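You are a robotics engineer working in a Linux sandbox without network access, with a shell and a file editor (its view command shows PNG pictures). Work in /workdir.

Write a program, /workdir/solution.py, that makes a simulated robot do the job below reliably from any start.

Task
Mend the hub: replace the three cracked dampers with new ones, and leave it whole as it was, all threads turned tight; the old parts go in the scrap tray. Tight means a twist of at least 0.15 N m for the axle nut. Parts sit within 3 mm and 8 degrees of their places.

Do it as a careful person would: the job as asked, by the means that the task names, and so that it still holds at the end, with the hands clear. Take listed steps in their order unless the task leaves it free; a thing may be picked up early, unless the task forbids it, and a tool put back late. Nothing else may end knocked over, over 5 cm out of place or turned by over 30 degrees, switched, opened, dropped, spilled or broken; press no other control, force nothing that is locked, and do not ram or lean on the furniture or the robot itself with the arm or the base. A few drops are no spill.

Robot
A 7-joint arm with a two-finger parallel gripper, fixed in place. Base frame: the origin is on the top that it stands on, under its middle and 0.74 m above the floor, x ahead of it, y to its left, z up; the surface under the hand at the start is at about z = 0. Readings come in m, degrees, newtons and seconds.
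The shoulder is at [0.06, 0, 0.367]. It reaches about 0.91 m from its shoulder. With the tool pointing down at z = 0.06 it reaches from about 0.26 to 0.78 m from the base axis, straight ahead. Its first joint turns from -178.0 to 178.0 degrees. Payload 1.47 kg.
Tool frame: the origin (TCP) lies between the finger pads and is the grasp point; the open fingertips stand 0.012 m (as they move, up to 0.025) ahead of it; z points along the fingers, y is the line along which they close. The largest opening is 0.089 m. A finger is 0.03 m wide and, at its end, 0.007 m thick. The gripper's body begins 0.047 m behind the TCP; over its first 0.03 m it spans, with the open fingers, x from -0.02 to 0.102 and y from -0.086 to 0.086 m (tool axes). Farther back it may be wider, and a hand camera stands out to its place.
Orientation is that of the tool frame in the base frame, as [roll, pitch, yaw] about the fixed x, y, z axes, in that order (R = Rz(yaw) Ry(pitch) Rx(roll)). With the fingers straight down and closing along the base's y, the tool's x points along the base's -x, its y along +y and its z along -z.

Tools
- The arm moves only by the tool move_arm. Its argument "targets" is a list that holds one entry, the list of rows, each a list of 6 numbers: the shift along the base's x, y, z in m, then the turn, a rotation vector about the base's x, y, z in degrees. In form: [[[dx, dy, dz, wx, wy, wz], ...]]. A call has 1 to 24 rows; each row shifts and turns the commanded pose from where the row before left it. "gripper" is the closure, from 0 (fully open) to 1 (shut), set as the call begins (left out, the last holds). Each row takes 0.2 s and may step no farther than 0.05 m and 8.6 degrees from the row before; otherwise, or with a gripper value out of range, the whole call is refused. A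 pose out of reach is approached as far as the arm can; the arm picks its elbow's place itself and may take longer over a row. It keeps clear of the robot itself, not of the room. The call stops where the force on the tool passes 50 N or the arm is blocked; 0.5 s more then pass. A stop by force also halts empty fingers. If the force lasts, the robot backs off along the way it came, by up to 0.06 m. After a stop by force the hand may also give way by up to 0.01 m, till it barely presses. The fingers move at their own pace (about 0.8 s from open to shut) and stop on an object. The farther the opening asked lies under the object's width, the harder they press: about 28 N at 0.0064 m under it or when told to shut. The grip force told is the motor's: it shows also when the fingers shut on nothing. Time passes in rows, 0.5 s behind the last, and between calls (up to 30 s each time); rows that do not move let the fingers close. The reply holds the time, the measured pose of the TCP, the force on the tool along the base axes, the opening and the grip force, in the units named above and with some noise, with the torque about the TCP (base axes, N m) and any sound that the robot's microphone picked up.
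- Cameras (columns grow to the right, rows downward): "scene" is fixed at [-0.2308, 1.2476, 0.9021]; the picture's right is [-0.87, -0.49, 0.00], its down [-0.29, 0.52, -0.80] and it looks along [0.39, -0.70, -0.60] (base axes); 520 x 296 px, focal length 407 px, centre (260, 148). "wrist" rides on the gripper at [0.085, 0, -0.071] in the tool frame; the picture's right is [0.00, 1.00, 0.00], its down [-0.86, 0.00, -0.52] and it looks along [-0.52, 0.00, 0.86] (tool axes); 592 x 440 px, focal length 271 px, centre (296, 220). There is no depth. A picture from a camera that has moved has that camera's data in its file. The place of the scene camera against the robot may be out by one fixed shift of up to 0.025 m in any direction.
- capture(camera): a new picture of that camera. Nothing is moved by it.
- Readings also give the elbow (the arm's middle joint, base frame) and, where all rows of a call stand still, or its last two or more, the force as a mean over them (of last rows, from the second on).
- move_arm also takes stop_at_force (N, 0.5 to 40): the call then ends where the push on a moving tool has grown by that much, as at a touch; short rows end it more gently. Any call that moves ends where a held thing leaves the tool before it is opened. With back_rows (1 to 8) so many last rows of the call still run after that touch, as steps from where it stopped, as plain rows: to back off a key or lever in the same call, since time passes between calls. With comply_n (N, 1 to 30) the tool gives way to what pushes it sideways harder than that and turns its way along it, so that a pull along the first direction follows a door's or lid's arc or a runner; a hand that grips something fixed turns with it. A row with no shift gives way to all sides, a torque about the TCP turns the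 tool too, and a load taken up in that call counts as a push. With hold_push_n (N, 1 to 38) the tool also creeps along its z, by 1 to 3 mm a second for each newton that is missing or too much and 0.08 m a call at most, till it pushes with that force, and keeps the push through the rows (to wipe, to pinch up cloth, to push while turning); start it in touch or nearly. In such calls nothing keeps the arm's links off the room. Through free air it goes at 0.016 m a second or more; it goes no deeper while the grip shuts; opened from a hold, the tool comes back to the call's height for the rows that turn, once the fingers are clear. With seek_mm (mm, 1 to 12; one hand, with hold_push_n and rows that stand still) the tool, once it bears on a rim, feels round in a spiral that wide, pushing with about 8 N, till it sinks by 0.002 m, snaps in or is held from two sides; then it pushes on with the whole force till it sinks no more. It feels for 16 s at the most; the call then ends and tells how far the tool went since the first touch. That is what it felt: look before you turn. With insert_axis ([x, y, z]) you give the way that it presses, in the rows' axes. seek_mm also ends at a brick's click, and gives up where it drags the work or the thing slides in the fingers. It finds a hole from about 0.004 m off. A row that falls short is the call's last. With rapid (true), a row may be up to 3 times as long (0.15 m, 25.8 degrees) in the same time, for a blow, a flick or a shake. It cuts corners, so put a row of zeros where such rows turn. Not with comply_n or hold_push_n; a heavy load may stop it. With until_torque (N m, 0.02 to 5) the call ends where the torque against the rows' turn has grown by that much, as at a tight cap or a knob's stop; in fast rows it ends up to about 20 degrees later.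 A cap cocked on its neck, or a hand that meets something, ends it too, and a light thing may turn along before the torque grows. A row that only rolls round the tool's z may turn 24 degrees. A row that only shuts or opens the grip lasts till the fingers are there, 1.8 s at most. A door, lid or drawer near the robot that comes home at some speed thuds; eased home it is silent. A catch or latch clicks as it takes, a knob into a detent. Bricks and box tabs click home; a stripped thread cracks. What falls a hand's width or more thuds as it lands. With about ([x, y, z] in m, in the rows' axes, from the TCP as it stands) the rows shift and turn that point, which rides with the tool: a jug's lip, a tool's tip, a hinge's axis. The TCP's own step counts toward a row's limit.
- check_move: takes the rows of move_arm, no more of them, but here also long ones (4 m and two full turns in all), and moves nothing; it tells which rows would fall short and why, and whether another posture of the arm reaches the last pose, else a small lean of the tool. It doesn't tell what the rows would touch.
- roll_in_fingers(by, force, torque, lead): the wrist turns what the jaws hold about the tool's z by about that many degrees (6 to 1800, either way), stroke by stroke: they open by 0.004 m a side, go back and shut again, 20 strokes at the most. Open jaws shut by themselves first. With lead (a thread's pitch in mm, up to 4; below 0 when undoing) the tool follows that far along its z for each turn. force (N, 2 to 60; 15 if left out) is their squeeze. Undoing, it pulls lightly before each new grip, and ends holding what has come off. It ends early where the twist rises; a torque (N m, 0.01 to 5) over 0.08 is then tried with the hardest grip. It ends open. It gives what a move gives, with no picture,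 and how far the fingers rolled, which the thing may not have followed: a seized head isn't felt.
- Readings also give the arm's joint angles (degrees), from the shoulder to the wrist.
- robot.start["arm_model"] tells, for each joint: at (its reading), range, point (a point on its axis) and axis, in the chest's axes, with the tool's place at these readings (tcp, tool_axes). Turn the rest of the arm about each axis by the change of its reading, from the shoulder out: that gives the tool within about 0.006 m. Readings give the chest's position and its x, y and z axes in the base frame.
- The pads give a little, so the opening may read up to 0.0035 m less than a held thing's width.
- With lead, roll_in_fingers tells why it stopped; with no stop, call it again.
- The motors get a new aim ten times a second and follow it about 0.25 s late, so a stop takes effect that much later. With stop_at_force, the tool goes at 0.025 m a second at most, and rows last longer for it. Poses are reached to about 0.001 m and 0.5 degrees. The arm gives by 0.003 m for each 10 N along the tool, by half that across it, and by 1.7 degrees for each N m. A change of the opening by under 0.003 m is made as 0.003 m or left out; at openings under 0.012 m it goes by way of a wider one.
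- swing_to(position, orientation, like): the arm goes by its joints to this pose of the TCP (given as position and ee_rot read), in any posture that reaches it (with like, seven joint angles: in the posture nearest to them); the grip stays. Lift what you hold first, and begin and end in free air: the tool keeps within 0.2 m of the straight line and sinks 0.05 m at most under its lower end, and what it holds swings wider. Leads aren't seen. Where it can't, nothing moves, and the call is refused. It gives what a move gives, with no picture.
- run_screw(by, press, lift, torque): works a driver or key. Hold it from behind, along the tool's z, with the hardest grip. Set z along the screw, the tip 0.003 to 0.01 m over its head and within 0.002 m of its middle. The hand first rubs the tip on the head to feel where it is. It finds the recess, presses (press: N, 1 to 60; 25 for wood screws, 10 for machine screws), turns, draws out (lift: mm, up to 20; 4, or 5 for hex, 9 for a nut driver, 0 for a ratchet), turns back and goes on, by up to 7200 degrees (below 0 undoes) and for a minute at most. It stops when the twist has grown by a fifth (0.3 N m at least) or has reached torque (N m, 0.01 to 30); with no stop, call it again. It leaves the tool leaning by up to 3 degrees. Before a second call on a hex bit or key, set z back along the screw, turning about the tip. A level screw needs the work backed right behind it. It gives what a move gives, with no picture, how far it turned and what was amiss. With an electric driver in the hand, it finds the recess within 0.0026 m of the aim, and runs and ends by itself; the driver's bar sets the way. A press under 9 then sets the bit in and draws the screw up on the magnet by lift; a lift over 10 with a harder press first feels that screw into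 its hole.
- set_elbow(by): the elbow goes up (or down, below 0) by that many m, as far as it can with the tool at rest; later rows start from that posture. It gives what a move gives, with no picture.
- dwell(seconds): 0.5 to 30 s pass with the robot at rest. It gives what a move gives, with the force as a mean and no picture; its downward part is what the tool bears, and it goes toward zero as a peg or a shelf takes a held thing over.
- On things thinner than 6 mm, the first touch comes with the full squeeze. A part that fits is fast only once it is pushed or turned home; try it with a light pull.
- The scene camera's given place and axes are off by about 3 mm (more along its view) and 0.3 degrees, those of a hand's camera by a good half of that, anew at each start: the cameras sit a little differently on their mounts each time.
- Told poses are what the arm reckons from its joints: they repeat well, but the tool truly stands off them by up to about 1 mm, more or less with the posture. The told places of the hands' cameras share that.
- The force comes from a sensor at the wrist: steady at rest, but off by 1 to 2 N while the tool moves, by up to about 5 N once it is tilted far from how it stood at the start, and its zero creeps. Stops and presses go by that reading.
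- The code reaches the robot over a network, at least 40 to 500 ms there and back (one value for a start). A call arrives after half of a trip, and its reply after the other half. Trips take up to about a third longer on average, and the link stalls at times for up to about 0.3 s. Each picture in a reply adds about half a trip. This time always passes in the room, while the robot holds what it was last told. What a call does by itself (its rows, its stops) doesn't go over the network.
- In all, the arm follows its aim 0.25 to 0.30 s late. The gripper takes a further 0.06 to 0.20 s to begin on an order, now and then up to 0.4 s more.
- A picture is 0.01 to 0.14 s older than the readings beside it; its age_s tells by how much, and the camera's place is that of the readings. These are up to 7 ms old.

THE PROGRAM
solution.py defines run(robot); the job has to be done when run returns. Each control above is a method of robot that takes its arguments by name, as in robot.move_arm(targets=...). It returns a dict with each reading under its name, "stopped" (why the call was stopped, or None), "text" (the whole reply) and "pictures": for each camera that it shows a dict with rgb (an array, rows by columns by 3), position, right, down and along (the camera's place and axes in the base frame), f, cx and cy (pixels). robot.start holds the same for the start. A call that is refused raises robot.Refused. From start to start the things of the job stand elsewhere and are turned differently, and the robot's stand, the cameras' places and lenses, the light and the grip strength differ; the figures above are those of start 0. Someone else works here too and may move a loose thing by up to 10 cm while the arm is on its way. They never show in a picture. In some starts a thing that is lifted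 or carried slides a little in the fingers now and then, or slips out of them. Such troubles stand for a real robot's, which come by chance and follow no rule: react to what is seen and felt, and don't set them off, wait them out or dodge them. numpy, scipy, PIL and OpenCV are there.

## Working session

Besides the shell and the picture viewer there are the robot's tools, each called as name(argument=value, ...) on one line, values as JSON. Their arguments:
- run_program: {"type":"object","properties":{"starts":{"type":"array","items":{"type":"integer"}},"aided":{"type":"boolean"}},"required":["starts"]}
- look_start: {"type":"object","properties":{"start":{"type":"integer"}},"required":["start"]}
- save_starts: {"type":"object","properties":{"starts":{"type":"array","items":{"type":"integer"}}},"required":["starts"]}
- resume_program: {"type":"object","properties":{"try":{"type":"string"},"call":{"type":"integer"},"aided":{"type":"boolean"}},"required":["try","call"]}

Start 0 reads:
t: 0.0
position: [0.4598, 0.0482, 0.3571]
ee_rot: [180.0, -0.1, 179.9]
force: [0.0, 0.0, 0.0]
moment: [0.0, 0.0, 0.0]
grip_width: 0.0888
finger_force: 0.1
joint angles: [89.9, -44.8, -64.1, 123.5, -39.7, 82.3, -139.2]
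elbow: [0.107, -0.1901, 0.5911]
chest position: [0.0001, -0.0001, 0.3669]
chest axes: [[1.0, 0.0004, 0.0], [-0.0004, 1.0, 0.0], [0.0, 0.0, 1.0]]
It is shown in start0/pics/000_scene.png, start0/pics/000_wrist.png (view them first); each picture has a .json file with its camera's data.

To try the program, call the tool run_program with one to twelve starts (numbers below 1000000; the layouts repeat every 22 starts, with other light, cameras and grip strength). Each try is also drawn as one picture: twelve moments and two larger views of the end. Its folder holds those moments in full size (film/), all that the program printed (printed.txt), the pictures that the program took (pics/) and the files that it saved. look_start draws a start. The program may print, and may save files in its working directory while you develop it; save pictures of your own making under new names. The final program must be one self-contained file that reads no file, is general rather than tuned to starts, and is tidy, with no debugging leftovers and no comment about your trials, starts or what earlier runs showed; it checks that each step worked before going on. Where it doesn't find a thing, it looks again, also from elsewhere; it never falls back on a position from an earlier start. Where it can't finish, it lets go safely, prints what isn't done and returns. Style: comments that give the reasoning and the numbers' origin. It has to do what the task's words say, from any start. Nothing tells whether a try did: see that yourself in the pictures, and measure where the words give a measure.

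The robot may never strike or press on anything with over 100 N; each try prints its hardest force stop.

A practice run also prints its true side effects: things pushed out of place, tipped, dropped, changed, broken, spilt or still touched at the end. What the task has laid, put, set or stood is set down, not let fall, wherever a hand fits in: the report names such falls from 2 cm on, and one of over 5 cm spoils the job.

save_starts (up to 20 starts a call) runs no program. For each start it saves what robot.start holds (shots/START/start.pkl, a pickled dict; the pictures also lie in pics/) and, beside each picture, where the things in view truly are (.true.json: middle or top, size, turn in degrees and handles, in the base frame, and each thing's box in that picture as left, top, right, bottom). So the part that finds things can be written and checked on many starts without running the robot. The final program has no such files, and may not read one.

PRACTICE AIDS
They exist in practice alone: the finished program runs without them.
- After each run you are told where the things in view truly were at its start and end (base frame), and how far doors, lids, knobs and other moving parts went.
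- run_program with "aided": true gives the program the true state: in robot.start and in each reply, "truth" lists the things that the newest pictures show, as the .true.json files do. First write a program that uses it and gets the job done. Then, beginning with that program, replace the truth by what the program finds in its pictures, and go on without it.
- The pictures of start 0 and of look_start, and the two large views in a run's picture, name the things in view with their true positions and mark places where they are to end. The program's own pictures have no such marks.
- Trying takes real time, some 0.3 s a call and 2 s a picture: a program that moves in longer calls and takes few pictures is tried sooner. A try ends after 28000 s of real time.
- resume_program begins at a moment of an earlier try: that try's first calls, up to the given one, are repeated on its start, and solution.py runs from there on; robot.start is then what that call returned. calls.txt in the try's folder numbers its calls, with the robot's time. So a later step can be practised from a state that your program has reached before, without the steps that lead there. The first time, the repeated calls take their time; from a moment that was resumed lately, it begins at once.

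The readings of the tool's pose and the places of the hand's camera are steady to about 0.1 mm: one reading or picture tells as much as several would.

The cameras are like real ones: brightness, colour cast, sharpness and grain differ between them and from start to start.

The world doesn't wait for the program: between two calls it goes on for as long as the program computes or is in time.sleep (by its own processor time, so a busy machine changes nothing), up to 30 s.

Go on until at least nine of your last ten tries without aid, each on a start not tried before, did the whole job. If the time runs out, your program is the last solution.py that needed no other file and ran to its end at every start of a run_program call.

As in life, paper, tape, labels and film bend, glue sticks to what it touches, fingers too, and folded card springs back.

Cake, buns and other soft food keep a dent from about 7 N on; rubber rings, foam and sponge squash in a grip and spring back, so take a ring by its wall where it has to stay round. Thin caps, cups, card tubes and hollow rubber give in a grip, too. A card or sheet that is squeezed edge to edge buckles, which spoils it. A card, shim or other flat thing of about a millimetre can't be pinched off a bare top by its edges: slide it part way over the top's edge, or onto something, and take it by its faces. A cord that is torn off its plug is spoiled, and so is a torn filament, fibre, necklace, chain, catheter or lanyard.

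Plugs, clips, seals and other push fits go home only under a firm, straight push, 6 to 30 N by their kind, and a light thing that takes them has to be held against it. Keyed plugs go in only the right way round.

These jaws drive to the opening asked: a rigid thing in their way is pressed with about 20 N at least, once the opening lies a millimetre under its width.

```bash
cd /workdir; ls -laR . | head -50; cat start0/pics/*.json; nproc; free -g; python3 -V
```

```text
.:
total 16
drwxr-xr-x  4 agent agent 4096 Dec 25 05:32 .
drwxr-xr-x 22 root  root  4096 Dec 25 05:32 ..
drwxr-xr-x  2 agent agent 4096 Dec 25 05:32 pics
drwxr-xr-x  3 agent agent 4096 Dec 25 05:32 start0

./pics:
total 8
drwxr-xr-x 2 agent agent 4096 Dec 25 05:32 .
drwxr-xr-x 4 agent agent 4096 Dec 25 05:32 ..

./start0:
total 12
drwxr-xr-x 3 agent agent 4096 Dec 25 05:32 .
drwxr-xr-x 4 agent agent 4096 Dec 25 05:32 ..
drwxr-xr-x 2 agent agent 4096 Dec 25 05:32 pics

./start0/pics:
total 572
drwxr-xr-x 2 agent agent   4096 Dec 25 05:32 .
drwxr-xr-x 3 agent agent   4096 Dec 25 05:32 ..
-rw-r--r-- 1 agent agent    199 Jan  1  1970 000_scene.json
-rw-r--r-- 1 agent agent 219719 Jan  1  1970 000_scene.png
-rw-r--r-- 1 agent agent    196 Jan  1  1970 000_wrist.json
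-rw-r--r-- 1 agent agent 346100 Jan  1  1970 000_wrist.png
{"position": [-0.2308, 1.2476, 0.9021], "right": [-0.8744, -0.4852, 0.0], "down": [-0.2893, 0.5214, -0.8028], "along": [0.3895, -0.702, -0.5962], "f": 406.6, "cx": 260.0, "cy": 148.0, "age_s": 0.045}{"position": [0.3751, 0.0482, 0.4281], "right": [0.002, 1.0, -0.0009], "down": [0.8571, -0.0012, 0.5152], "along": [0.5152, -0.0018, -0.8571], "f": 271.2, "cx": 296.0, "cy": 220.0, "age_s": 0.038}2
               total        used        free      shared  buff/cache   available
Mem:               3           0           3           0           0           3
Swap:              0           0           0
Python 3.13.15
```

View /workdir/start0/pics/000_scene.png

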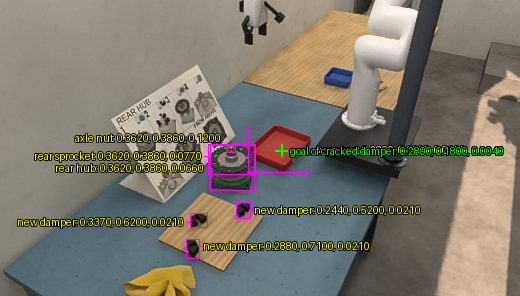

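View /workdir/start0/pics/000_wrist.png

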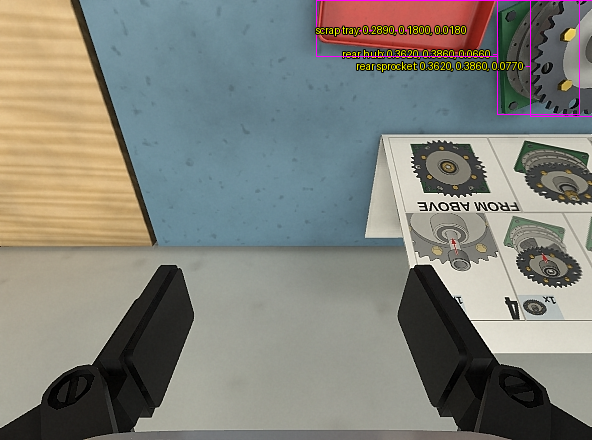

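save_starts(starts=[0,1,2,3,4,5,6,7,8,9,10,11,12,13,14,15,16,17,18,19])

```text
shots/0: start.pkl, pics/000_scene.true.json, pics/000_wrist.true.json
shots/1: start.pkl, pics/000_scene.true.json, pics/000_wrist.true.json
shots/2: start.pkl, pics/000_scene.true.json, pics/000_wrist.true.json
shots/3: start.pkl, pics/000_scene.true.json, pics/000_wrist.true.json
shots/4: start.pkl, pics/000_scene.true.json, pics/000_wrist.true.json
shots/5: start.pkl, pics/000_scene.true.json, pics/000_wrist.true.json
shots/6: start.pkl, pics/000_scene.true.json, pics/000_wrist.true.json
shots/7: start.pkl, pics/000_scene.true.json, pics/000_wrist.true.json
shots/8: start.pkl, pics/000_scene.true.json, pics/000_wrist.true.json
shots/9: start.pkl, pics/000_scene.true.json, pics/000_wrist.true.json
shots/10: start.pkl, pics/000_scene.true.json, pics/000_wrist.true.json
shots/11: start.pkl, pics/000_scene.true.json, pics/000_wrist.true.json
shots/12: start.pkl, pics/000_scene.true.json, pics/000_wrist.true.json
shots/13: start.pkl, pics/000_scene.true.json, pics/000_wrist.true.json
shots/14: start.pkl, pics/000_scene.true.json, pics/000_wrist.true.json
shots/15: start.pkl, pics/000_scene.true.json, pics/000_wrist.true.json
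shots/16: start.pkl, pics/000_scene.true.json, pics/000_wrist.true.json
shots/17: start.pkl, pics/000_scene.true.json, pics/000_wrist.true.json
shots/18: start.pkl, pics/000_scene.true.json, pics/000_wrist.true.json
shots/19: start.pkl, pics/000_scene.true.json, pics/000_wrist.true.json
```

look_start(start=1)

```text
t: 0.0
position: [0.3071, -0.3789, 0.3236]
ee_rot: [-180.0, 0.0, 180.0]
force: [0.0, 0.0, 0.0]
moment: [0.0, 0.0, 0.0]
grip_width: 0.0887
finger_force: 0.1
joint angles: [-58.8, -2.9, 1.8, 120.9, 0.1, 62.1, 123.0]
elbow: [0.081, -0.031, 0.662]
chest position: [-0.0001, -0.0001, 0.3672]
chest axes: [[1.0, 0.0, 0.0], [0.0, 1.0, 0.0], [0.0, 0.0, 1.0]]
pictures: runs/002_start1/pics/000_scene.png, runs/002_start1/pics/000_wrist.png
```

```bash
cd /workdir; ls -R shots/0 runs; cat shots/0/pics/000_scene.true.json; echo; cat shots/0/pics/000_wrist.true.json; python3 -c "
import pickle
d=pickle.load(open('shots/0/start.pkl','rb'))
for k,v in d.items():
    if k=='pictures':
        for c,p in v.items(): print(c,{a:(b.shape if hasattr(b,'shape') and b.ndim>1 else b) for a,b in p.items()})
    else: print(k,v)
"; pip list 2>/dev/null
```

```text
runs:
002_start1

runs/002_start1:
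pics

runs/002_start1/pics:
000_scene.json
000_scene.png
000_wrist.json
000_wrist.png

shots/0:
pics
start.pkl

shots/0/pics:
000_scene.json
000_scene.png
000_scene.true.json
000_wrist.json
000_wrist.png
000_wrist.true.json
{"time_s": 0.0, "things": [{"name": "rear hub", "centre": [0.362, 0.386, 0.066], "size": [0.13, 0.13, 0.131], "yaw": -66.0, "tilt": 0, "foot_top_z": [0.0, 0.131], "box": [210, 145, 254, 190]}, {"name": "rear sprocket", "centre": [0.362, 0.386, 0.077], "size": [0.149, 0.147, 0.042], "yaw": 24.0, "tilt": 0, "foot_top_z": [0.056, 0.098], "box": [208, 144, 255, 174]}, {"name": "new damper", "centre": [0.288, 0.71, 0.021], "size": [0.028, 0.054, 0.024], "yaw": 57.0, "tilt": 0, "foot_top_z": [0.009, 0.033], "box": [186, 239, 199, 258]}, {"name": "new damper", "centre": [0.337, 0.62, 0.021], "size": [0.028, 0.054, 0.024], "yaw": 149.0, "tilt": 0, "foot_top_z": [0.009, 0.033], "box": [190, 213, 207, 227]}, {"name": "new damper", "centre": [0.244, 0.52, 0.021], "size": [0.028, 0.054, 0.024], "yaw": 171.0, "tilt": 0, "foot_top_z": [0.009, 0.033], "box": [236, 202, 250, 218]}, {"name": "axle nut", "centre": [0.362, 0.386, 0.12], "size": [0.025, 0.025, 0.013], "yaw": -66.0, "tilt": 0, "foot_top_z": [0.114, 0.127], "box": [227, 144, 235, 152]}, {"name": "hub scrap", "top": [0.289, 0.18, 0.004], "size": [0.194, 0.154], "yaw": -94.0}, {"name": "scrap tray", "centre": [0.289, 0.18, 0.018], "size": [0.2, 0.16, 0.035], "yaw": -94.0, "tilt": 0, "foot_top_z": [0.0, 0.035], "box": [248, 125, 311, 172]}]}
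{"time_s": 0.0, "things": [{"name": "rear hub", "centre": [0.362, 0.386, 0.066], "size": [0.13, 0.13, 0.131], "yaw": -66.0, "tilt": 0, "foot_top_z": [0.0, 0.131], "box": [497, 0, 579, 114]}, {"name": "rear sprocket", "centre": [0.362, 0.386, 0.077], "size": [0.149, 0.147, 0.042], "yaw": 24.0, "tilt": 0, "foot_top_z": [0.056, 0.098], "box": [530, 0, 592, 116]}, {"name": "new damper", "centre": [0.288, 0.71, 0.021], "size": [0.028, 0.054, 0.024], "yaw": 57.0, "tilt": 0, "foot_top_z": [0.009, 0.033]}, {"name": "new damper", "centre": [0.337, 0.62, 0.021], "size": [0.028, 0.054, 0.024], "yaw": 149.0, "tilt": 0, "foot_top_z": [0.009, 0.033]}, {"name": "new damper", "centre": [0.244, 0.52, 0.021], "size": [0.028, 0.054, 0.024], "yaw": 171.0, "tilt": 0, "foot_top_z": [0.009, 0.033]}, {"name": "axle nut", "centre": [0.362, 0.386, 0.12], "size": [0.025, 0.025, 0.013], "yaw": -66.0, "tilt": 0, "foot_top_z": [0.114, 0.127]}, {"name": "hub scrap", "top": [0.289, 0.18, 0.004], "size": [0.194, 0.154], "yaw": -94.0}, {"name": "scrap tray", "centre": [0.289, 0.18, 0.018], "size": [0.2, 0.16, 0.035], "yaw": -94.0, "tilt": 0, "foot_top_z": [0.0, 0.035], "box": [316, 0, 497, 56]}]}stopped None
text t: 0.0
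position: [0.4598, 0.0482, 0.3571]
ee_rot: [180.0, -0.1, 179.9]
force: [0.0, 0.0, 0.0]
moment: [0.0, 0.0, 0.0]
grip_width: 0.0888
finger_force: 0.1
joint angles: [89.9, -44.8, -64.1, 123.5, -39.7, 82.3, -139.2]
elbow: [0.107, -0.1901, 0.5911]
chest position: [0.0001, -0.0001, 0.3669]
chest axes: [[1.0, 0.0004, 0.0], [-0.0004, 1.0, 0.0], [0.0, 0.0, 1.0]]
t 0.0
position [0.4598, 0.0482, 0.3571]
ee_rot [180.0, -0.1, 179.9]
force [0.0, 0.0, 0.0]
moment [0.0, 0.0, 0.0]
grip_width 0.0888
finger_force 0.1
joint angles [89.9, -44.8, -64.1, 123.5, -39.7, 82.3, -139.2]
elbow [0.107, -0.1901, 0.5911]
chest position [0.0001, -0.0001, 0.3669]
chest axes [[1.0, 0.0004, 0.0], [-0.0004, 1.0, 0.0], [0.0, 0.0, 1.0]]
scene {'position': array([-0.2308,  1.2476,  0.9021]), 'right': array([-0.8744, -0.4852,  0.    ]), 'down': array([-0.2893,  0.5214, -0.8028]), 'along': array([ 0.3895, -0.702 , -0.5962]), 'f': 406.6, 'cx': 260.0, 'cy': 148.0, 'age_s': 0.045, 'rgb': (296, 520, 3)}
wrist {'position': array([0.3751, 0.0482, 0.4281]), 'right': array([ 2.e-03,  1.e+00, -9.e-04]), 'down': array([ 0.8571, -0.0012,  0.5152]), 'along': array([ 0.5152, -0.0018, -0.8571]), 'f': 271.2, 'cx': 296.0, 'cy': 220.0, 'age_s': 0.038, 'rgb': (440, 592, 3)}
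arm_model {'at': [89.87, -44.78, -64.07, 123.5, -39.72, 82.32, -139.23], 'range': [[-175.0, 175.0], [-116.0, 118.0], [-175.0, 175.0], [-3.0, 181.0], [-175.0, 175.0], [-95.0, 178.0], [-175.0, 175.0]], 'point': [[0.06, 0.0, 0.0], [0.06, 0.0, 0.0], [0.0595, -0.2064, 0.208], [0.1068, -0.1902, 0.2242], [0.4026, -0.0013, 0.237], [0.4026, -0.0013, 0.237], [0.4601, 0.0481, 0.1399]], 'axis': [[0.0, 0.0, 1.0], [-1.0, 0.0022, 0.0], [-0.0016, -0.7044, 0.7098], [-0.4358, 0.6393, 0.6335], [0.7514, 0.6459, -0.1349], [-0.6518, 0.7584, 0.0004], [-0.0012, -0.0006, -1.0]], 'slides': [False, False, False, False, False, False, False], 'tcp': [0.4599, 0.0481, -0.0099], 'tool_axes': [[-1.0, 0.0016, 0.0012], [0.0016, 1.0, -0.0006], [-0.0012, -0.0006, -1.0]]}
```

View /workdir/runs/002_start1/pics/000_scene.png

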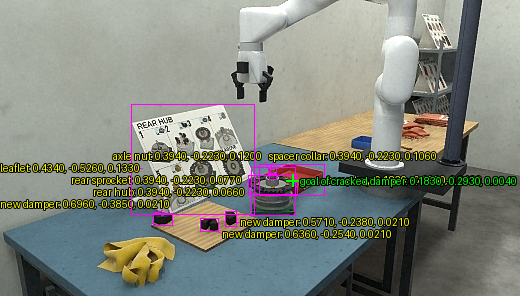

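View /workdir/runs/002_start1/pics/000_wrist.png

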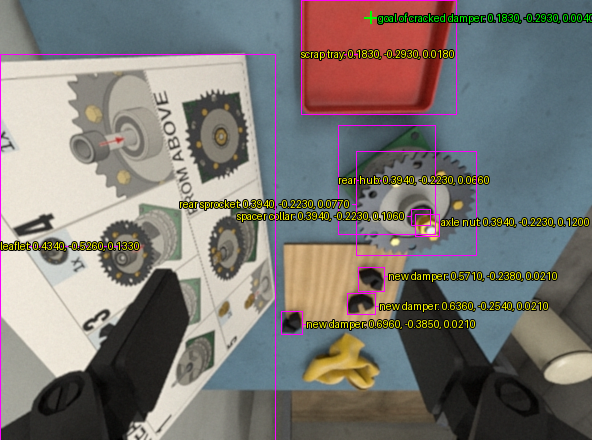

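save_starts(starts=[20,21,22,23,44,45])

```text
shots/20: start.pkl, pics/000_scene.true.json, pics/000_wrist.true.json
shots/21: start.pkl, pics/000_scene.true.json, pics/000_wrist.true.json
shots/22: start.pkl, pics/000_scene.true.json, pics/000_wrist.true.json
shots/23: start.pkl, pics/000_scene.true.json, pics/000_wrist.true.json
shots/44: start.pkl, pics/000_scene.true.json, pics/000_wrist.true.json
shots/45: start.pkl, pics/000_scene.true.json, pics/000_wrist.true.json
```

```bash
cd /workdir; mkdir -p tmp; cat > tmp/mont.py <<'E'
import pickle, numpy as np, json, cv2
from PIL import Image
for cam in ['scene','wrist']:
  for part in range(2):
    ims=[]
    for s in range(part*12,part*12+12):
        d=pickle.load(open(f'shots/{s}/start.pkl','rb'))
        im=d['pictures'][cam]['rgb'].copy()
        cv2.putText(im,str(s),(5,20),0,0.7,(255,0,255),2)
        ims.append(im)
    M=np.vstack([np.hstack(ims[i*3:i*3+3]) for i in range(4)])
    Image.fromarray(M).save(f'tmp/m_{cam}{part}.png')
for s in list(range(24))+[44,45]:
    d=pickle.load(open(f'shots/{s}/start.pkl','rb'))
    T={}
    for c in ['scene','wrist']:
        for t in json.load(open(f'shots/{s}/pics/000_{c}.true.json'))['things']:
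            T[(t['name'],tuple(t.get('centre',t.get('top'))))]=t
    print(s,d['position'],d['ee_rot'],d['joint angles'],'cam',d['pictures']['scene']['position'],d['pictures']['scene']['f'],d['pictures']['wrist']['f'], d['chest position'])
    for k,t in T.items():
        if k[0] in('hub scrap',): continue
        print('    ',k[0],k[1],t['size'],t['yaw'],t.get('tilt'), 'r=%.2f'%np.hypot(k[1][0]-.06,k[1][1]))
E
python3 tmp/mont.py
```

```text
0 [0.4598, 0.0482, 0.3571] [180.0, -0.1, 179.9] [89.9, -44.8, -64.1, 123.5, -39.7, 82.3, -139.2] cam [-0.2308  1.2476  0.9021] 406.6 271.2 [0.0001, -0.0001, 0.3669]
     rear hub (0.362, 0.386, 0.066) [0.13, 0.13, 0.131] -66.0 0 r=0.49
     rear sprocket (0.362, 0.386, 0.077) [0.149, 0.147, 0.042] 24.0 0 r=0.49
     new damper (0.288, 0.71, 0.021) [0.028, 0.054, 0.024] 57.0 0 r=0.75
     new damper (0.337, 0.62, 0.021) [0.028, 0.054, 0.024] 149.0 0 r=0.68
     new damper (0.244, 0.52, 0.021) [0.028, 0.054, 0.024] 171.0 0 r=0.55
     axle nut (0.362, 0.386, 0.12) [0.025, 0.025, 0.013] -66.0 0 r=0.49
     scrap tray (0.289, 0.18, 0.018) [0.2, 0.16, 0.035] -94.0 0 r=0.29
1 [0.3071, -0.3789, 0.3236] [-180.0, 0.0, 180.0] [-58.8, -2.9, 1.8, 120.9, 0.1, 62.1, 123.0] cam [1.341  0.5019 0.5333] 406.6 271.2 [-0.0001, -0.0001, 0.3672]
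     rear hub (0.394, -0.223, 0.066) [0.13, 0.13, 0.131] 130.0 0 r=0.40
     rear sprocket (0.394, -0.223, 0.077) [0.149, 0.147, 0.042] -140.0 0 r=0.40
     spacer collar (0.394, -0.223, 0.106) [0.022, 0.022, 0.016] 130.0 0 r=0.40
     new damper (0.636, -0.254, 0.021) [0.028, 0.054, 0.024] 23.0 0 r=0.63
     new damper (0.571, -0.238, 0.021) [0.028, 0.054, 0.024] -35.0 0 r=0.56
     new damper (0.696, -0.385, 0.021) [0.028, 0.054, 0.024] -131.0 0 r=0.74
     axle nut (0.394, -0.223, 0.12) [0.025, 0.025, 0.013] 130.0 0 r=0.40
     leaflet (0.434, -0.526, 0.133) [0.42, 0.193, 0.265] -177.0 0 r=0.65
     scrap tray (0.183, -0.293, 0.018) [0.2, 0.16, 0.035] -179.0 0 r=0.32
2 [0.4114, -0.0996, 0.4195] [-179.9, 0.0, -179.9] [-40.9, -23.9, 20.4, 123.4, 8.2, 79.2, 156.2] cam [0.8125 0.8466 0.6495] 344.9 271.2 [-0.0001, -0.0001, 0.367]
     rear hub (0.508, 0.149, 0.066) [0.13, 0.13, 0.131] -133.0 0 r=0.47
     rear sprocket (0.508, 0.149, 0.077) [0.149, 0.147, 0.042] -43.0 0 r=0.47
     spacer collar (0.508, 0.149, 0.106) [0.022, 0.022, 0.016] -133.0 0 r=0.47
     new damper (0.651, 0.229, 0.021) [0.028, 0.054, 0.024] -66.0 0 r=0.63
     new damper (0.701, 0.184, 0.021) [0.028, 0.054, 0.024] -57.0 0 r=0.67
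     new damper (0.844, 0.262, 0.014) [0.028, 0.054, 0.024] -141.0 90 r=0.83
     axle nut (0.508, 0.149, 0.12) [0.025, 0.025, 0.013] -133.0 0 r=0.47
     scrap tray (0.361, 0.001, 0.018) [0.2, 0.16, 0.035] -137.0 0 r=0.30
     leaflet (0.704, -0.038, 0.133) [0.42, 0.193, 0.265] -138.0 0 r=0.65
3 [-0.1133, -0.4241, 0.4044] [-179.9, 0.1, 179.9] [-113.6, -4.1, 1.3, 108.8, 0.2, 75.3, 67.7] cam [ 0.8882 -0.7164  1.1197] 406.6 271.2 [0.0, 0.0001, 0.367]
     rear hub (0.209, -0.49, 0.066) [0.13, 0.13, 0.131] 140.0 0 r=0.51
     rear sprocket (0.209, -0.49, 0.077) [0.149, 0.147, 0.042] -130.0 0 r=0.51
     spacer collar (0.209, -0.49, 0.106) [0.022, 0.022, 0.016] 140.0 0 r=0.51
     new damper (0.358, -0.522, 0.021) [0.028, 0.054, 0.024] -101.0 0 r=0.60
     new damper (0.414, -0.622, 0.021) [0.028, 0.054, 0.024] 140.0 0 r=0.72
     new damper (0.317, -0.653, 0.021) [0.028, 0.054, 0.024] 54.0 0 r=0.70
     axle nut (0.209, -0.49, 0.12) [0.025, 0.025, 0.013] 140.0 0 r=0.51
     leaflet (-0.037, -0.587, 0.133) [0.42, 0.193, 0.265] 130.0 0 r=0.59
4 [0.4127, 0.2096, 0.3695] [-180.0, 0.0, 180.0] [61.0, -14.5, -27.4, 123.3, -7.1, 69.8, -143.2] cam [-0.1136  0.0615  0.7462] 406.6 271.2 [-0.0, -0.0, 0.367]
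     rear hub (0.561, 0.104, 0.066) [0.13, 0.13, 0.131] -154.0 0 r=0.51
     rear sprocket (0.561, 0.104, 0.077) [0.149, 0.147, 0.042] -64.0 0 r=0.51
     spacer collar (0.561, 0.104, 0.106) [0.022, 0.022, 0.016] -154.0 0 r=0.51
     new damper (0.783, 0.329, 0.021) [0.028, 0.054, 0.024] -66.0 0 r=0.79
     new damper (0.643, 0.259, 0.021) [0.028, 0.054, 0.024] -167.0 0 r=0.64
     new damper (0.707, 0.338, 0.021) [0.028, 0.054, 0.024] 161.0 0 r=0.73
     axle nut (0.561, 0.104, 0.12) [0.025, 0.025, 0.013] -154.0 0 r=0.51
     scrap tray (0.378, -0.011, 0.018) [0.2, 0.16, 0.035] -139.0 0 r=0.32
5 [0.3008, 0.3298, 0.3623] [180.0, 0.0, 180.0] [46.9, -13.1, 6.4, 124.8, 1.5, 68.2, -127.4] cam [-0.1446  0.9884  0.7392] 359.2 271.2 [0.0001, -0.0001, 0.367]
     rear hub (0.363, 0.488, 0.066) [0.13, 0.13, 0.131] -69.0 0 r=0.57
     rear sprocket (0.363, 0.488, 0.077) [0.149, 0.147, 0.042] 21.0 0 r=0.57
     spacer collar (0.363, 0.488, 0.106) [0.022, 0.022, 0.016] -69.0 0 r=0.57
     new damper (0.294, 0.785, 0.021) [0.028, 0.054, 0.024] -105.0 0 r=0.82
     new damper (0.331, 0.618, 0.021) [0.028, 0.054, 0.024] 138.0 0 r=0.67
     new damper (0.239, 0.707, 0.021) [0.028, 0.054, 0.024] 155.0 0 r=0.73
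     axle nut (0.363, 0.488, 0.12) [0.025, 0.025, 0.013] -69.0 0 r=0.57
     scrap tray (0.275, 0.258, 0.018) [0.2, 0.16, 0.035] -89.0 0 r=0.34
     leaflet (0.575, 0.49, 0.133) [0.42, 0.193, 0.265] -90.0 0 r=0.71
6 [0.2109, -0.4827, 0.3175] [180.0, 0.0, -180.0] [-69.2, 7.4, -3.6, 109.7, 0.5, 62.9, 107.0] cam [0.921  0.1045 0.6828] 346.3 271.2 [0.0001, -0.0, 0.367]
     rear hub (0.398, -0.376, 0.066) [0.13, 0.13, 0.131] 180.0 0 r=0.51
     rear sprocket (0.398, -0.376, 0.077) [0.149, 0.147, 0.042] -90.0 0 r=0.51
     spacer collar (0.398, -0.376, 0.106) [0.022, 0.022, 0.016] 180.0 0 r=0.51
     new damper (0.57, -0.248, 0.021) [0.028, 0.054, 0.024] -18.0 0 r=0.57
     new damper (0.641, -0.26, 0.021) [0.028, 0.054, 0.024] 26.0 0 r=0.64
     new damper (0.499, -0.287, 0.021) [0.028, 0.054, 0.024] 2.0 0 r=0.52
     axle nut (0.398, -0.376, 0.12) [0.025, 0.025, 0.013] 180.0 0 r=0.51
     leaflet (0.396, -0.572, 0.133) [0.42, 0.193, 0.265] 179.0 0 r=0.66
     scrap tray (0.183, -0.265, 0.018) [0.2, 0.16, 0.035] 176.0 0 r=0.29
7 [0.4626, -0.0171, 0.3265] [-180.0, 0.0, -180.0] [86.0, 60.0, -113.1, 125.6, 52.8, 89.1, 134.4] cam [ 0.9949 -0.0513  0.7775] 353.8 271.2 [-0.0, -0.0001, 0.3671]
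     rear hub (0.396, -0.342, 0.066) [0.13, 0.13, 0.131] 174.0 0 r=0.48
     rear sprocket (0.396, -0.342, 0.077) [0.149, 0.147, 0.042] -96.0 0 r=0.48
     spacer collar (0.396, -0.342, 0.106) [0.022, 0.022, 0.016] 174.0 0 r=0.48
     new damper (0.516, -0.232, 0.021) [0.028, 0.054, 0.024] -51.0 0 r=0.51
     new damper (0.599, -0.321, 0.021) [0.028, 0.054, 0.024] -19.0 0 r=0.63
     new damper (0.699, -0.322, 0.021) [0.028, 0.054, 0.024] 103.0 0 r=0.72
     axle nut (0.396, -0.342, 0.12) [0.025, 0.025, 0.013] 174.0 0 r=0.48
8 [0.1724, 0.4343, 0.3139] [180.0, 0.0, -180.0] [68.3, -3.1, 7.0, 122.7, 0.5, 60.4, -104.9] cam [-0.2111  0.8817  0.7929] 392.7 271.2 [-0.0, -0.0002, 0.3669]
     rear hub (0.266, 0.447, 0.066) [0.13, 0.13, 0.131] -95.0 0 r=0.49
     rear sprocket (0.266, 0.447, 0.077) [0.149, 0.147, 0.042] -5.0 0 r=0.49
     spacer collar (0.266, 0.447, 0.106) [0.022, 0.022, 0.016] -95.0 0 r=0.49
     new damper (0.368, 0.718, 0.014) [0.028, 0.054, 0.024] 112.0 90 r=0.78
     new damper (0.213, 0.721, 0.021) [0.028, 0.054, 0.024] -83.0 0 r=0.74
     new damper (0.264, 0.655, 0.021) [0.028, 0.054, 0.024] -33.0 0 r=0.69
     axle nut (0.266, 0.447, 0.12) [0.025, 0.025, 0.013] -95.0 0 r=0.49
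     scrap tray (0.218, 0.26, 0.018) [0.2, 0.16, 0.035] -89.0 0 r=0.30
     parts board (0.233, 0.649, 0.005) [0.22, 0.22, 0.009] -88.0 0 r=0.67
     leaflet (0.465, 0.325, 0.133) [0.42, 0.193, 0.265] -91.0 0 r=0.52
9 [0.2186, -0.3666, 0.3288] [180.0, 0.0, 180.0] [-71.7, -13.4, 4.8, 130.7, 1.2, 62.6, 112.3] cam [-0.4828 -1.2023  0.8779] 406.6 271.2 [-0.0001, -0.0002, 0.3672]
     rear hub (0.252, -0.525, 0.066) [0.13, 0.13, 0.131] -110.0 0 r=0.56
     rear sprocket (0.252, -0.525, 0.077) [0.149, 0.147, 0.042] -20.0 0 r=0.56
     spacer collar (0.252, -0.525, 0.106) [0.022, 0.022, 0.016] -110.0 0 r=0.56
     new damper (0.312, -0.219, 0.021) [0.028, 0.054, 0.024] -68.0 0 r=0.33
     new damper (0.272, -0.28, 0.021) [0.028, 0.054, 0.024] 85.0 0 r=0.35
     new damper (0.197, -0.38, 0.021) [0.028, 0.054, 0.024] -46.0 0 r=0.40
     axle nut (0.252, -0.525, 0.12) [0.025, 0.025, 0.013] -110.0 0 r=0.56
     parts board (0.285, -0.278, 0.005) [0.22, 0.22, 0.009] -94.0 0 r=0.36
10 [0.3996, -0.2329, 0.3419] [179.9, 0.0, -180.0] [-40.7, -11.5, 5.8, 126.7, 1.3, 64.9, 144.5] cam [ 0.9273 -0.6618  0.6272] 383.5 271.2 [0.0001, 0.0001, 0.3671]
     rear hub (0.191, -0.486, 0.066) [0.13, 0.13, 0.131] 165.0 0 r=0.50
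     rear sprocket (0.191, -0.486, 0.077) [0.149, 0.147, 0.042] -105.0 0 r=0.50
     spacer collar (0.191, -0.486, 0.106) [0.022, 0.022, 0.016] 165.0 0 r=0.50
     new damper (0.313, -0.635, 0.021) [0.028, 0.054, 0.024] 115.0 0 r=0.68
     new damper (0.343, -0.756, 0.021) [0.028, 0.054, 0.024] 159.0 0 r=0.81
     new damper (0.151, -0.687, 0.018) [0.028, 0.054, 0.024] 76.0 17 r=0.69
     axle nut (0.191, -0.486, 0.12) [0.025, 0.025, 0.013] 165.0 0 r=0.50
11 [-0.0688, 0.4516, 0.3464] [180.0, -0.1, 179.9] [100.2, -0.7, 5.6, 114.5, 0.2, 66.2, -74.1] cam [-0.0426  0.9965  0.6637] 341.5 271.2 [-0.0003, -0.0001, 0.367]
     rear hub (0.26, 0.339, 0.066) [0.13, 0.13, 0.131] -95.0 0 r=0.39
     rear sprocket (0.26, 0.339, 0.077) [0.149, 0.147, 0.042] -5.0 0 r=0.39
     spacer collar (0.26, 0.339, 0.106) [0.022, 0.022, 0.016] -95.0 0 r=0.39
     new damper (0.243, 0.556, 0.021) [0.028, 0.054, 0.024] 117.0 0 r=0.59
     new damper (0.23, 0.627, 0.021) [0.028, 0.054, 0.024] 53.0 0 r=0.65
     new damper (0.296, 0.486, 0.021) [0.028, 0.054, 0.024] -177.0 0 r=0.54
     axle nut (0.26, 0.339, 0.12) [0.025, 0.025, 0.013] -95.0 0 r=0.39
12 [0.1082, 0.4438, 0.3556] [-180.0, -0.3, -180.0] [76.8, -5.4, 6.5, 118.1, 1.0, 67.3, -97.0] cam [-0.2671  1.1543  0.9711] 406.6 271.2 [-0.0, 0.0002, 0.3668]
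     rear hub (0.289, 0.358, 0.066) [0.13, 0.13, 0.131] -102.0 0 r=0.42
     rear sprocket (0.289, 0.358, 0.077) [0.149, 0.147, 0.042] -12.0 0 r=0.42
     spacer collar (0.289, 0.358, 0.106) [0.022, 0.022, 0.016] -102.0 0 r=0.42
     new damper (0.288, 0.697, 0.021) [0.028, 0.054, 0.024] -41.0 0 r=0.73
     new damper (0.319, 0.615, 0.021) [0.028, 0.054, 0.024] -15.0 0 r=0.67
     new damper (0.405, 0.557, 0.021) [0.028, 0.054, 0.024] 57.0 0 r=0.66
     axle nut (0.289, 0.358, 0.12) [0.025, 0.025, 0.013] -102.0 0 r=0.42
     parts board (0.3, 0.61, 0.005) [0.22, 0.22, 0.009] -89.0 0 r=0.66
13 [0.4144, 0.2934, 0.354] [-180.0, 0.0, -180.0] [33.7, -2.7, 5.9, 115.5, 0.3, 67.2, -140.6] cam [-0.4341  0.3013  0.8105] 406.6 271.2 [-0.0002, 0.0, 0.367]
     rear hub (0.136, 0.567, 0.066) [0.13, 0.13, 0.131] -112.0 0 r=0.57
     rear sprocket (0.136, 0.567, 0.077) [0.149, 0.147, 0.042] -22.0 0 r=0.57
     spacer collar (0.136, 0.567, 0.106) [0.022, 0.022, 0.016] -112.0 0 r=0.57
     new damper (0.457, 0.469, 0.021) [0.028, 0.054, 0.024] 92.0 0 r=0.61
     new damper (0.387, 0.502, 0.021) [0.028, 0.054, 0.024] 78.0 0 r=0.60
     new damper (0.343, 0.594, 0.021) [0.028, 0.054, 0.024] -89.0 0 r=0.66
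     axle nut (0.136, 0.567, 0.12) [0.025, 0.025, 0.013] -112.0 0 r=0.57
     leaflet (0.471, 0.236, 0.133) [0.42, 0.193, 0.265] -131.0 0 r=0.47
14 [0.3822, 0.2005, 0.4113] [179.9, 0.1, -179.9] [58.1, -21.2, -21.9, 122.5, -8.0, 77.3, -140.8] cam [-0.1193  1.2493  1.0049] 406.6 271.2 [-0.0001, 0.0, 0.3672]
     rear hub (0.239, 0.482, 0.066) [0.13, 0.13, 0.131] -65.0 0 r=0.51
     rear sprocket (0.239, 0.482, 0.077) [0.149, 0.147, 0.042] 25.0 0 r=0.51
     spacer collar (0.239, 0.482, 0.106) [0.022, 0.022, 0.016] -65.0 0 r=0.51
     new damper (0.298, 0.655, 0.021) [0.028, 0.054, 0.024] -122.0 0 r=0.70
     new damper (0.278, 0.727, 0.021) [0.028, 0.054, 0.024] 132.0 0 r=0.76
     new damper (0.397, 0.62, 0.02) [0.028, 0.054, 0.024] 173.0 19 r=0.71
     axle nut (0.239, 0.482, 0.12) [0.025, 0.025, 0.013] -65.0 0 r=0.51
     scrap tray (0.273, 0.265, 0.018) [0.2, 0.16, 0.035] -91.0 0 r=0.34
15 [0.3916, 0.3631, 0.3998] [180.0, 0.0, 180.0] [40.4, 2.4, 7.3, 102.1, -0.3, 75.5, -132.2] cam [0.721  0.8434 0.6642] 406.6 271.2 [-0.0001, -0.0002, 0.3669]
     rear hub (0.454, 0.236, 0.066) [0.13, 0.13, 0.131] -122.0 0 r=0.46
     rear sprocket (0.454, 0.236, 0.077) [0.149, 0.147, 0.042] -32.0 0 r=0.46
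     spacer collar (0.454, 0.236, 0.106) [0.022, 0.022, 0.016] -122.0 0 r=0.46
     new damper (0.791, 0.219, 0.021) [0.028, 0.054, 0.024] 138.0 0 r=0.76
     new damper (0.72, 0.28, 0.021) [0.028, 0.054, 0.024] 78.0 0 r=0.72
     new damper (0.698, 0.154, 0.021) [0.028, 0.054, 0.024] 104.0 0 r=0.66
     axle nut (0.454, 0.236, 0.12) [0.025, 0.025, 0.013] -122.0 0 r=0.46
16 [-0.1052, 0.406, 0.3246] [-180.0, 0.0, 180.0] [106.4, -5.6, 5.6, 123.6, 0.6, 62.0, -68.4] cam [0.9212 0.5599 1.0862] 406.6 271.2 [-0.0001, -0.0002, 0.3669]
     rear hub (0.072, 0.534, 0.066) [0.13, 0.13, 0.131] 16.0 0 r=0.53
     rear sprocket (0.072, 0.534, 0.077) [0.149, 0.147, 0.042] 106.0 0 r=0.53
     spacer collar (0.072, 0.534, 0.106) [0.022, 0.022, 0.016] 16.0 0 r=0.53
     new damper (-0.077, 0.307, 0.021) [0.028, 0.054, 0.024] 91.0 0 r=0.34
     new damper (-0.003, 0.353, 0.021) [0.028, 0.054, 0.024] -82.0 0 r=0.36
     new damper (-0.029, 0.433, 0.021) [0.028, 0.054, 0.024] -132.0 0 r=0.44
     axle nut (0.072, 0.534, 0.12) [0.025, 0.025, 0.013] 16.0 0 r=0.53
     parts board (-0.053, 0.346, 0.005) [0.22, 0.22, 0.009] 43.0 0 r=0.36
     leaflet (-0.074, 0.701, 0.133) [0.42, 0.193, 0.265] 43.0 0 r=0.71Traceback (most recent call last):
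  File "/workdir/tmp/mont.py", line 22, in <module>
    print('    ',k[0],k[1],t['size'],t['yaw'],t.get('tilt'), 'r=%.2f'%np.hypot(k[1][0]-.06,k[1][1]))
                           ~^^^^^^^^
KeyError: 'size'
```

```bash
cd /workdir; sed -i "s/t\['size'\],t\['yaw'\]/t.get('size'),t.get('yaw')/" tmp/mont.py; python3 tmp/mont.py | sed -n '/^17 /,$p' | grep -v -e 'spacer' -e 'axle nut' -e sprocket; cat shots/17/pics/*.true.json | head -c 3000
```

```text
17 [0.1406, 0.3699, 0.4067] [180.0, 0.1, -179.9] [70.0, -19.7, 6.5, 123.5, 2.2, 76.1, -104.5] cam [-0.1668  1.0316  0.6153] 397.9 271.2 [-0.0, -0.0002, 0.367]
     rear hub (0.259, 0.41, 0.066) [0.13, 0.13, 0.131] -93.0 0 r=0.46
     new damper (0.384, 0.704, 0.021) [0.028, 0.054, 0.024] 131.0 0 r=0.77
     new damper (0.387, 0.619, 0.021) [0.028, 0.054, 0.024] 173.0 0 r=0.70
     new damper (0.269, 0.638, 0.021) [0.028, 0.054, 0.024] -36.0 0 r=0.67
18 [0.2637, 0.2797, 0.3629] [-179.9, 0.1, -179.8] [44.1, -25.7, 8.5, 135.4, 3.7, 70.1, -129.7] cam [0.6449 0.7491 0.866 ] 386.3 271.2 [-0.0, -0.0001, 0.3669]
     rear hub (0.462, 0.233, 0.066) [0.13, 0.13, 0.131] -126.0 0 r=0.46
     new damper (0.771, 0.343, 0.019) [0.028, 0.054, 0.024] 19.0 18 r=0.79
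     new damper (0.586, 0.409, 0.021) [0.028, 0.054, 0.024] -68.0 0 r=0.67
     new damper (0.596, 0.28, 0.021) [0.028, 0.054, 0.024] 98.0 0 r=0.60
     scrap tray (0.322, 0.068, 0.018) [0.2, 0.16, 0.035] -132.0 0 r=0.27
19 [0.1096, 0.5097, 0.328] [180.0, 0.0, 180.0] [78.7, 8.0, 6.2, 107.1, -1.0, 64.9, -94.8] cam [0.2955 1.204  0.6768] 406.6 271.2 [-0.0001, -0.0001, 0.3669]
     rear hub (0.22, 0.49, 0.066) [0.13, 0.13, 0.131] -120.0 0 r=0.52
     new damper (0.427, 0.59, 0.021) [0.028, 0.054, 0.024] 10.0 0 r=0.69
     new damper (0.573, 0.562, 0.019) [0.028, 0.054, 0.024] 6.0 19 r=0.76
     new damper (0.475, 0.544, 0.021) [0.028, 0.054, 0.024] 108.0 0 r=0.68
     scrap tray (0.11, 0.307, 0.018) [0.2, 0.16, 0.035] -130.0 0 r=0.31
20 [0.4038, -0.0204, 0.3964] [-180.0, 0.0, 180.0] [72.4, -53.3, -50.6, 127.5, -38.3, 92.2, -145.4] cam [0.5599 0.9774 1.1276] 406.6 271.2 [-0.0, -0.0001, 0.3671]
     rear hub (0.435, 0.19, 0.066) [0.13, 0.13, 0.131] -121.0 0 r=0.42
     new damper (0.572, 0.321, 0.021) [0.028, 0.054, 0.024] 127.0 0 r=0.60
     new damper (0.576, 0.222, 0.021) [0.028, 0.054, 0.024] 62.0 0 r=0.56
     new damper (0.714, 0.33, 0.021) [0.028, 0.054, 0.024] 157.0 0 r=0.73
     leaflet (0.601, -0.084, 0.133) [0.42, 0.193, 0.265] -132.0 0 r=0.55
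     scrap tray (0.325, -0.005, 0.018) [0.2, 0.16, 0.035] -125.0 0 r=0.27
21 [0.2419, 0.3222, 0.325] [-180.0, 0.0, -180.0] [53.8, -19.1, 6.2, 136.5, 2.3, 62.5, -121.4] cam [0.6893 0.9963 1.0614] 406.6 271.2 [-0.0001, 0.0, 0.3671]
     rear hub (0.502, 0.167, 0.066) [0.13, 0.13, 0.131] -106.0 0 r=0.47
     new damper (0.646, 0.296, 0.021) [0.028, 0.054, 0.024] -87.0 0 r=0.66
     new damper (0.69, 0.158, 0.012) [0.028, 0.054, 0.024] 59.0 0 r=0.65
     new damper (0.746, 0.344, 0.021) [0.028, 0.054, 0.024] -101.0 0 r=0.77
22 [0.1728, 0.4056, 0.3598] [180.0, 0.0, -180.0] [68.1, -10.4, 5.9, 122.7, 1.2, 67.7, -106.5] cam [-0.1657  1.002   0.6237] 345.5 271.2 [0.0, -0.0, 0.367]
     rear hub (0.363, 0.386, 0.066) [0.13, 0.13, 0.131] -66.0 0 r=0.49
     new damper (0.288, 0.71, 0.021) [0.028, 0.054, 0.024] 57.0 0 r=0.75
     new damper (0.337, 0.62, 0.021) [0.028, 0.054, 0.024] 149.0 0 r=0.68
     new damper (0.244, 0.52, 0.021) [0.028, 0.054, 0.024] 171.0 0 r=0.55
     parts board (0.29, 0.615, 0.005) [0.22, 0.22, 0.009] -90.0 0 r=0.66
     scrap tray (0.289, 0.18, 0.018) [0.2, 0.16, 0.035] -94.0 0 r=0.29
23 [0.4554, -0.084, 0.3692] [180.0, 0.0, -180.0] [-97.5, -47.6, 63.5, 121.3, 41.4, 86.0, 132.4] cam [1.545  0.1591 0.3894] 406.6 271.2 [-0.0001, -0.0001, 0.367]
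     rear hub (0.394, -0.223, 0.066) [0.13, 0.13, 0.131] 130.0 0 r=0.40
     new damper (0.636, -0.254, 0.021) [0.028, 0.054, 0.024] 23.0 0 r=0.63
     new damper (0.571, -0.238, 0.021) [0.028, 0.054, 0.024] -35.0 0 r=0.56
     new damper (0.696, -0.385, 0.021) [0.028, 0.054, 0.024] -131.0 0 r=0.74
     cracked damper (0.429, -0.236, 0.058) [0.028, 0.054, 0.024] -20.0 0 r=0.44
     parts board (0.615, -0.29, 0.005) [0.22, 0.22, 0.009] 180.0 0 r=0.63
44 [0.3347, 0.4162, 0.4219] [180.0, 0.0, -179.9] [49.9, 3.8, 6.9, 96.9, -0.5, 79.3, -123.2] cam [-0.1478  0.8096  0.8276] 386.8 271.2 [0.0001, 0.0001, 0.3669]
     rear hub (0.362, 0.386, 0.066) [0.13, 0.13, 0.131] -66.0 0 r=0.49
     new damper (0.288, 0.71, 0.021) [0.028, 0.054, 0.024] 57.0 0 r=0.75
     new damper (0.337, 0.62, 0.021) [0.028, 0.054, 0.024] 149.0 0 r=0.68
     new damper (0.244, 0.52, 0.021) [0.028, 0.054, 0.024] 171.0 0 r=0.55
     leaflet (0.575, 0.39, 0.133) [0.42, 0.193, 0.265] -90.0 0 r=0.65
45 [0.3622, -0.0184, 0.4216] [179.8, 0.0, 180.0] [-74.1, -56.5, 42.1, 129.3, 34.4, 97.6, 137.5] cam [0.971  0.4345 0.3716] 406.6 271.2 [0.0001, 0.0, 0.367]
     rear hub (0.394, -0.223, 0.066) [0.13, 0.13, 0.131] 130.0 0 r=0.40
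     new damper (0.636, -0.254, 0.021) [0.028, 0.054, 0.024] 23.0 0 r=0.63
     new damper (0.571, -0.238, 0.021) [0.028, 0.054, 0.024] -35.0 0 r=0.56
     new damper (0.696, -0.385, 0.021) [0.028, 0.054, 0.024] -131.0 0 r=0.74
     cracked damper (0.388, -0.186, 0.058) [0.028, 0.054, 0.024] 100.0 0 r=0.38
{"time_s": 0.0, "things": [{"name": "rear hub", "centre": [0.259, 0.41, 0.066], "size": [0.13, 0.13, 0.131], "yaw": -93.0, "tilt": 0, "foot_top_z": [0.0, 0.131], "box": [212, 154, 287, 225]}, {"name": "rear sprocket", "centre": [0.259, 0.41, 0.077], "size": [0.149, 0.147, 0.042], "yaw": -3.0, "tilt": 0, "foot_top_z": [0.056, 0.098], "box": [217, 157, 282, 196]}, {"name": "spacer collar", "centre": [0.259, 0.41, 0.106], "size": [0.022, 0.022, 0.016], "yaw": -93.0, "tilt": 0, "foot_top_z": [0.098, 0.114], "box": [245, 164, 254, 170]}, {"name": "new damper", "centre": [0.384, 0.704, 0.021], "size": [0.028, 0.054, 0.024], "yaw": 131.0, "tilt": 0, "foot_top_z": [0.009, 0.033], "box": [101, 239, 131, 257]}, {"name": "new damper", "centre": [0.387, 0.619, 0.021], "size": [0.028, 0.054, 0.024], "yaw": 173.0, "tilt": 0, "foot_top_z": [0.009, 0.033], "box": [138, 214, 160, 235]}, {"name": "new damper", "centre": [0.269, 0.638, 0.021], "size": [0.028, 0.054, 0.024], "yaw": -36.0, "tilt": 0, "foot_top_z": [0.009, 0.033], "box": [167, 240, 195, 261]}, {"name": "axle nut", "centre": [0.259, 0.41, 0.12], "size": [0.025, 0.025, 0.013], "yaw": -93.0, "tilt": 0, "foot_top_z": [0.114, 0.127], "box": [244, 155, 255, 165]}, {"name": "hub scrap", "top": [0.253, 0.19, 0.004], "size": [0.194, 0.154], "yaw": -68.0}]}{"time_s": 0.0, "things": [{"name": "rear hub", "centre": [0.259, 0.41, 0.066], "size": [0.13, 0.13, 0.131], "yaw": -93.0, "tilt": 0, "foot_top_z": [0.0, 0.131], "box": [282, 146,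 358, 219]}, {"name": "rear sprocket", "centre": [0.259, 0.41, 0.077], "size": [0.149, 0.147, 0.042], "yaw": -3.0, "tilt": 0, "foot_top_z": [0.056, 0.098], "box": [274, 155, 367, 239]}, {"name": "spacer collar", "centre": [0.259, 0.41, 0.106], "size": [0.022, 0.022, 0.016], "yaw": -93.0, "tilt": 0, "foot_top_z": [0.098, 0.114], "box": [314, 200, 328, 208]}, {"name": "new damper", "centre": [0.384, 0.704, 0.021], "size": [0.028, 0.054, 0.024], "yaw": 131.0, "tilt": 0, "foot_top_z": [0.009, 0.033], "box": [447, 229, 470, 252]}, {"name": "new damper", "centre": [0.387, 0.619, 0.021], "size": [0.028, 0.054, 0.024], "yaw": 173.0, "tilt": 0, "foot_top_z": [0.009, 0.033], "box": [403, 234, 432, 252]}, {"name": "new damper", "centre": [0.269, 0.638, 0.021], "size": [0.028, 0.054, 0.024], "yaw": -36.0, "tilt": 0, "foot_top_z": [0.009, 0.033], "box": [426, 180, 454, 204]}, {"name": "axle nut", "centre": [0.259, 0.41, 0.12], "size": [0.025, 0.025, 0.013], "yaw": -93.0, "tilt": 0, "foot_top_z": [0.114, 0.127], "box": [314, 204, 330, 221]}, {"name": "hub scrap", "top": [0.253, 0.19, 0.004], "size": [0.194, 0.154], "yaw": -68.0}]}
```

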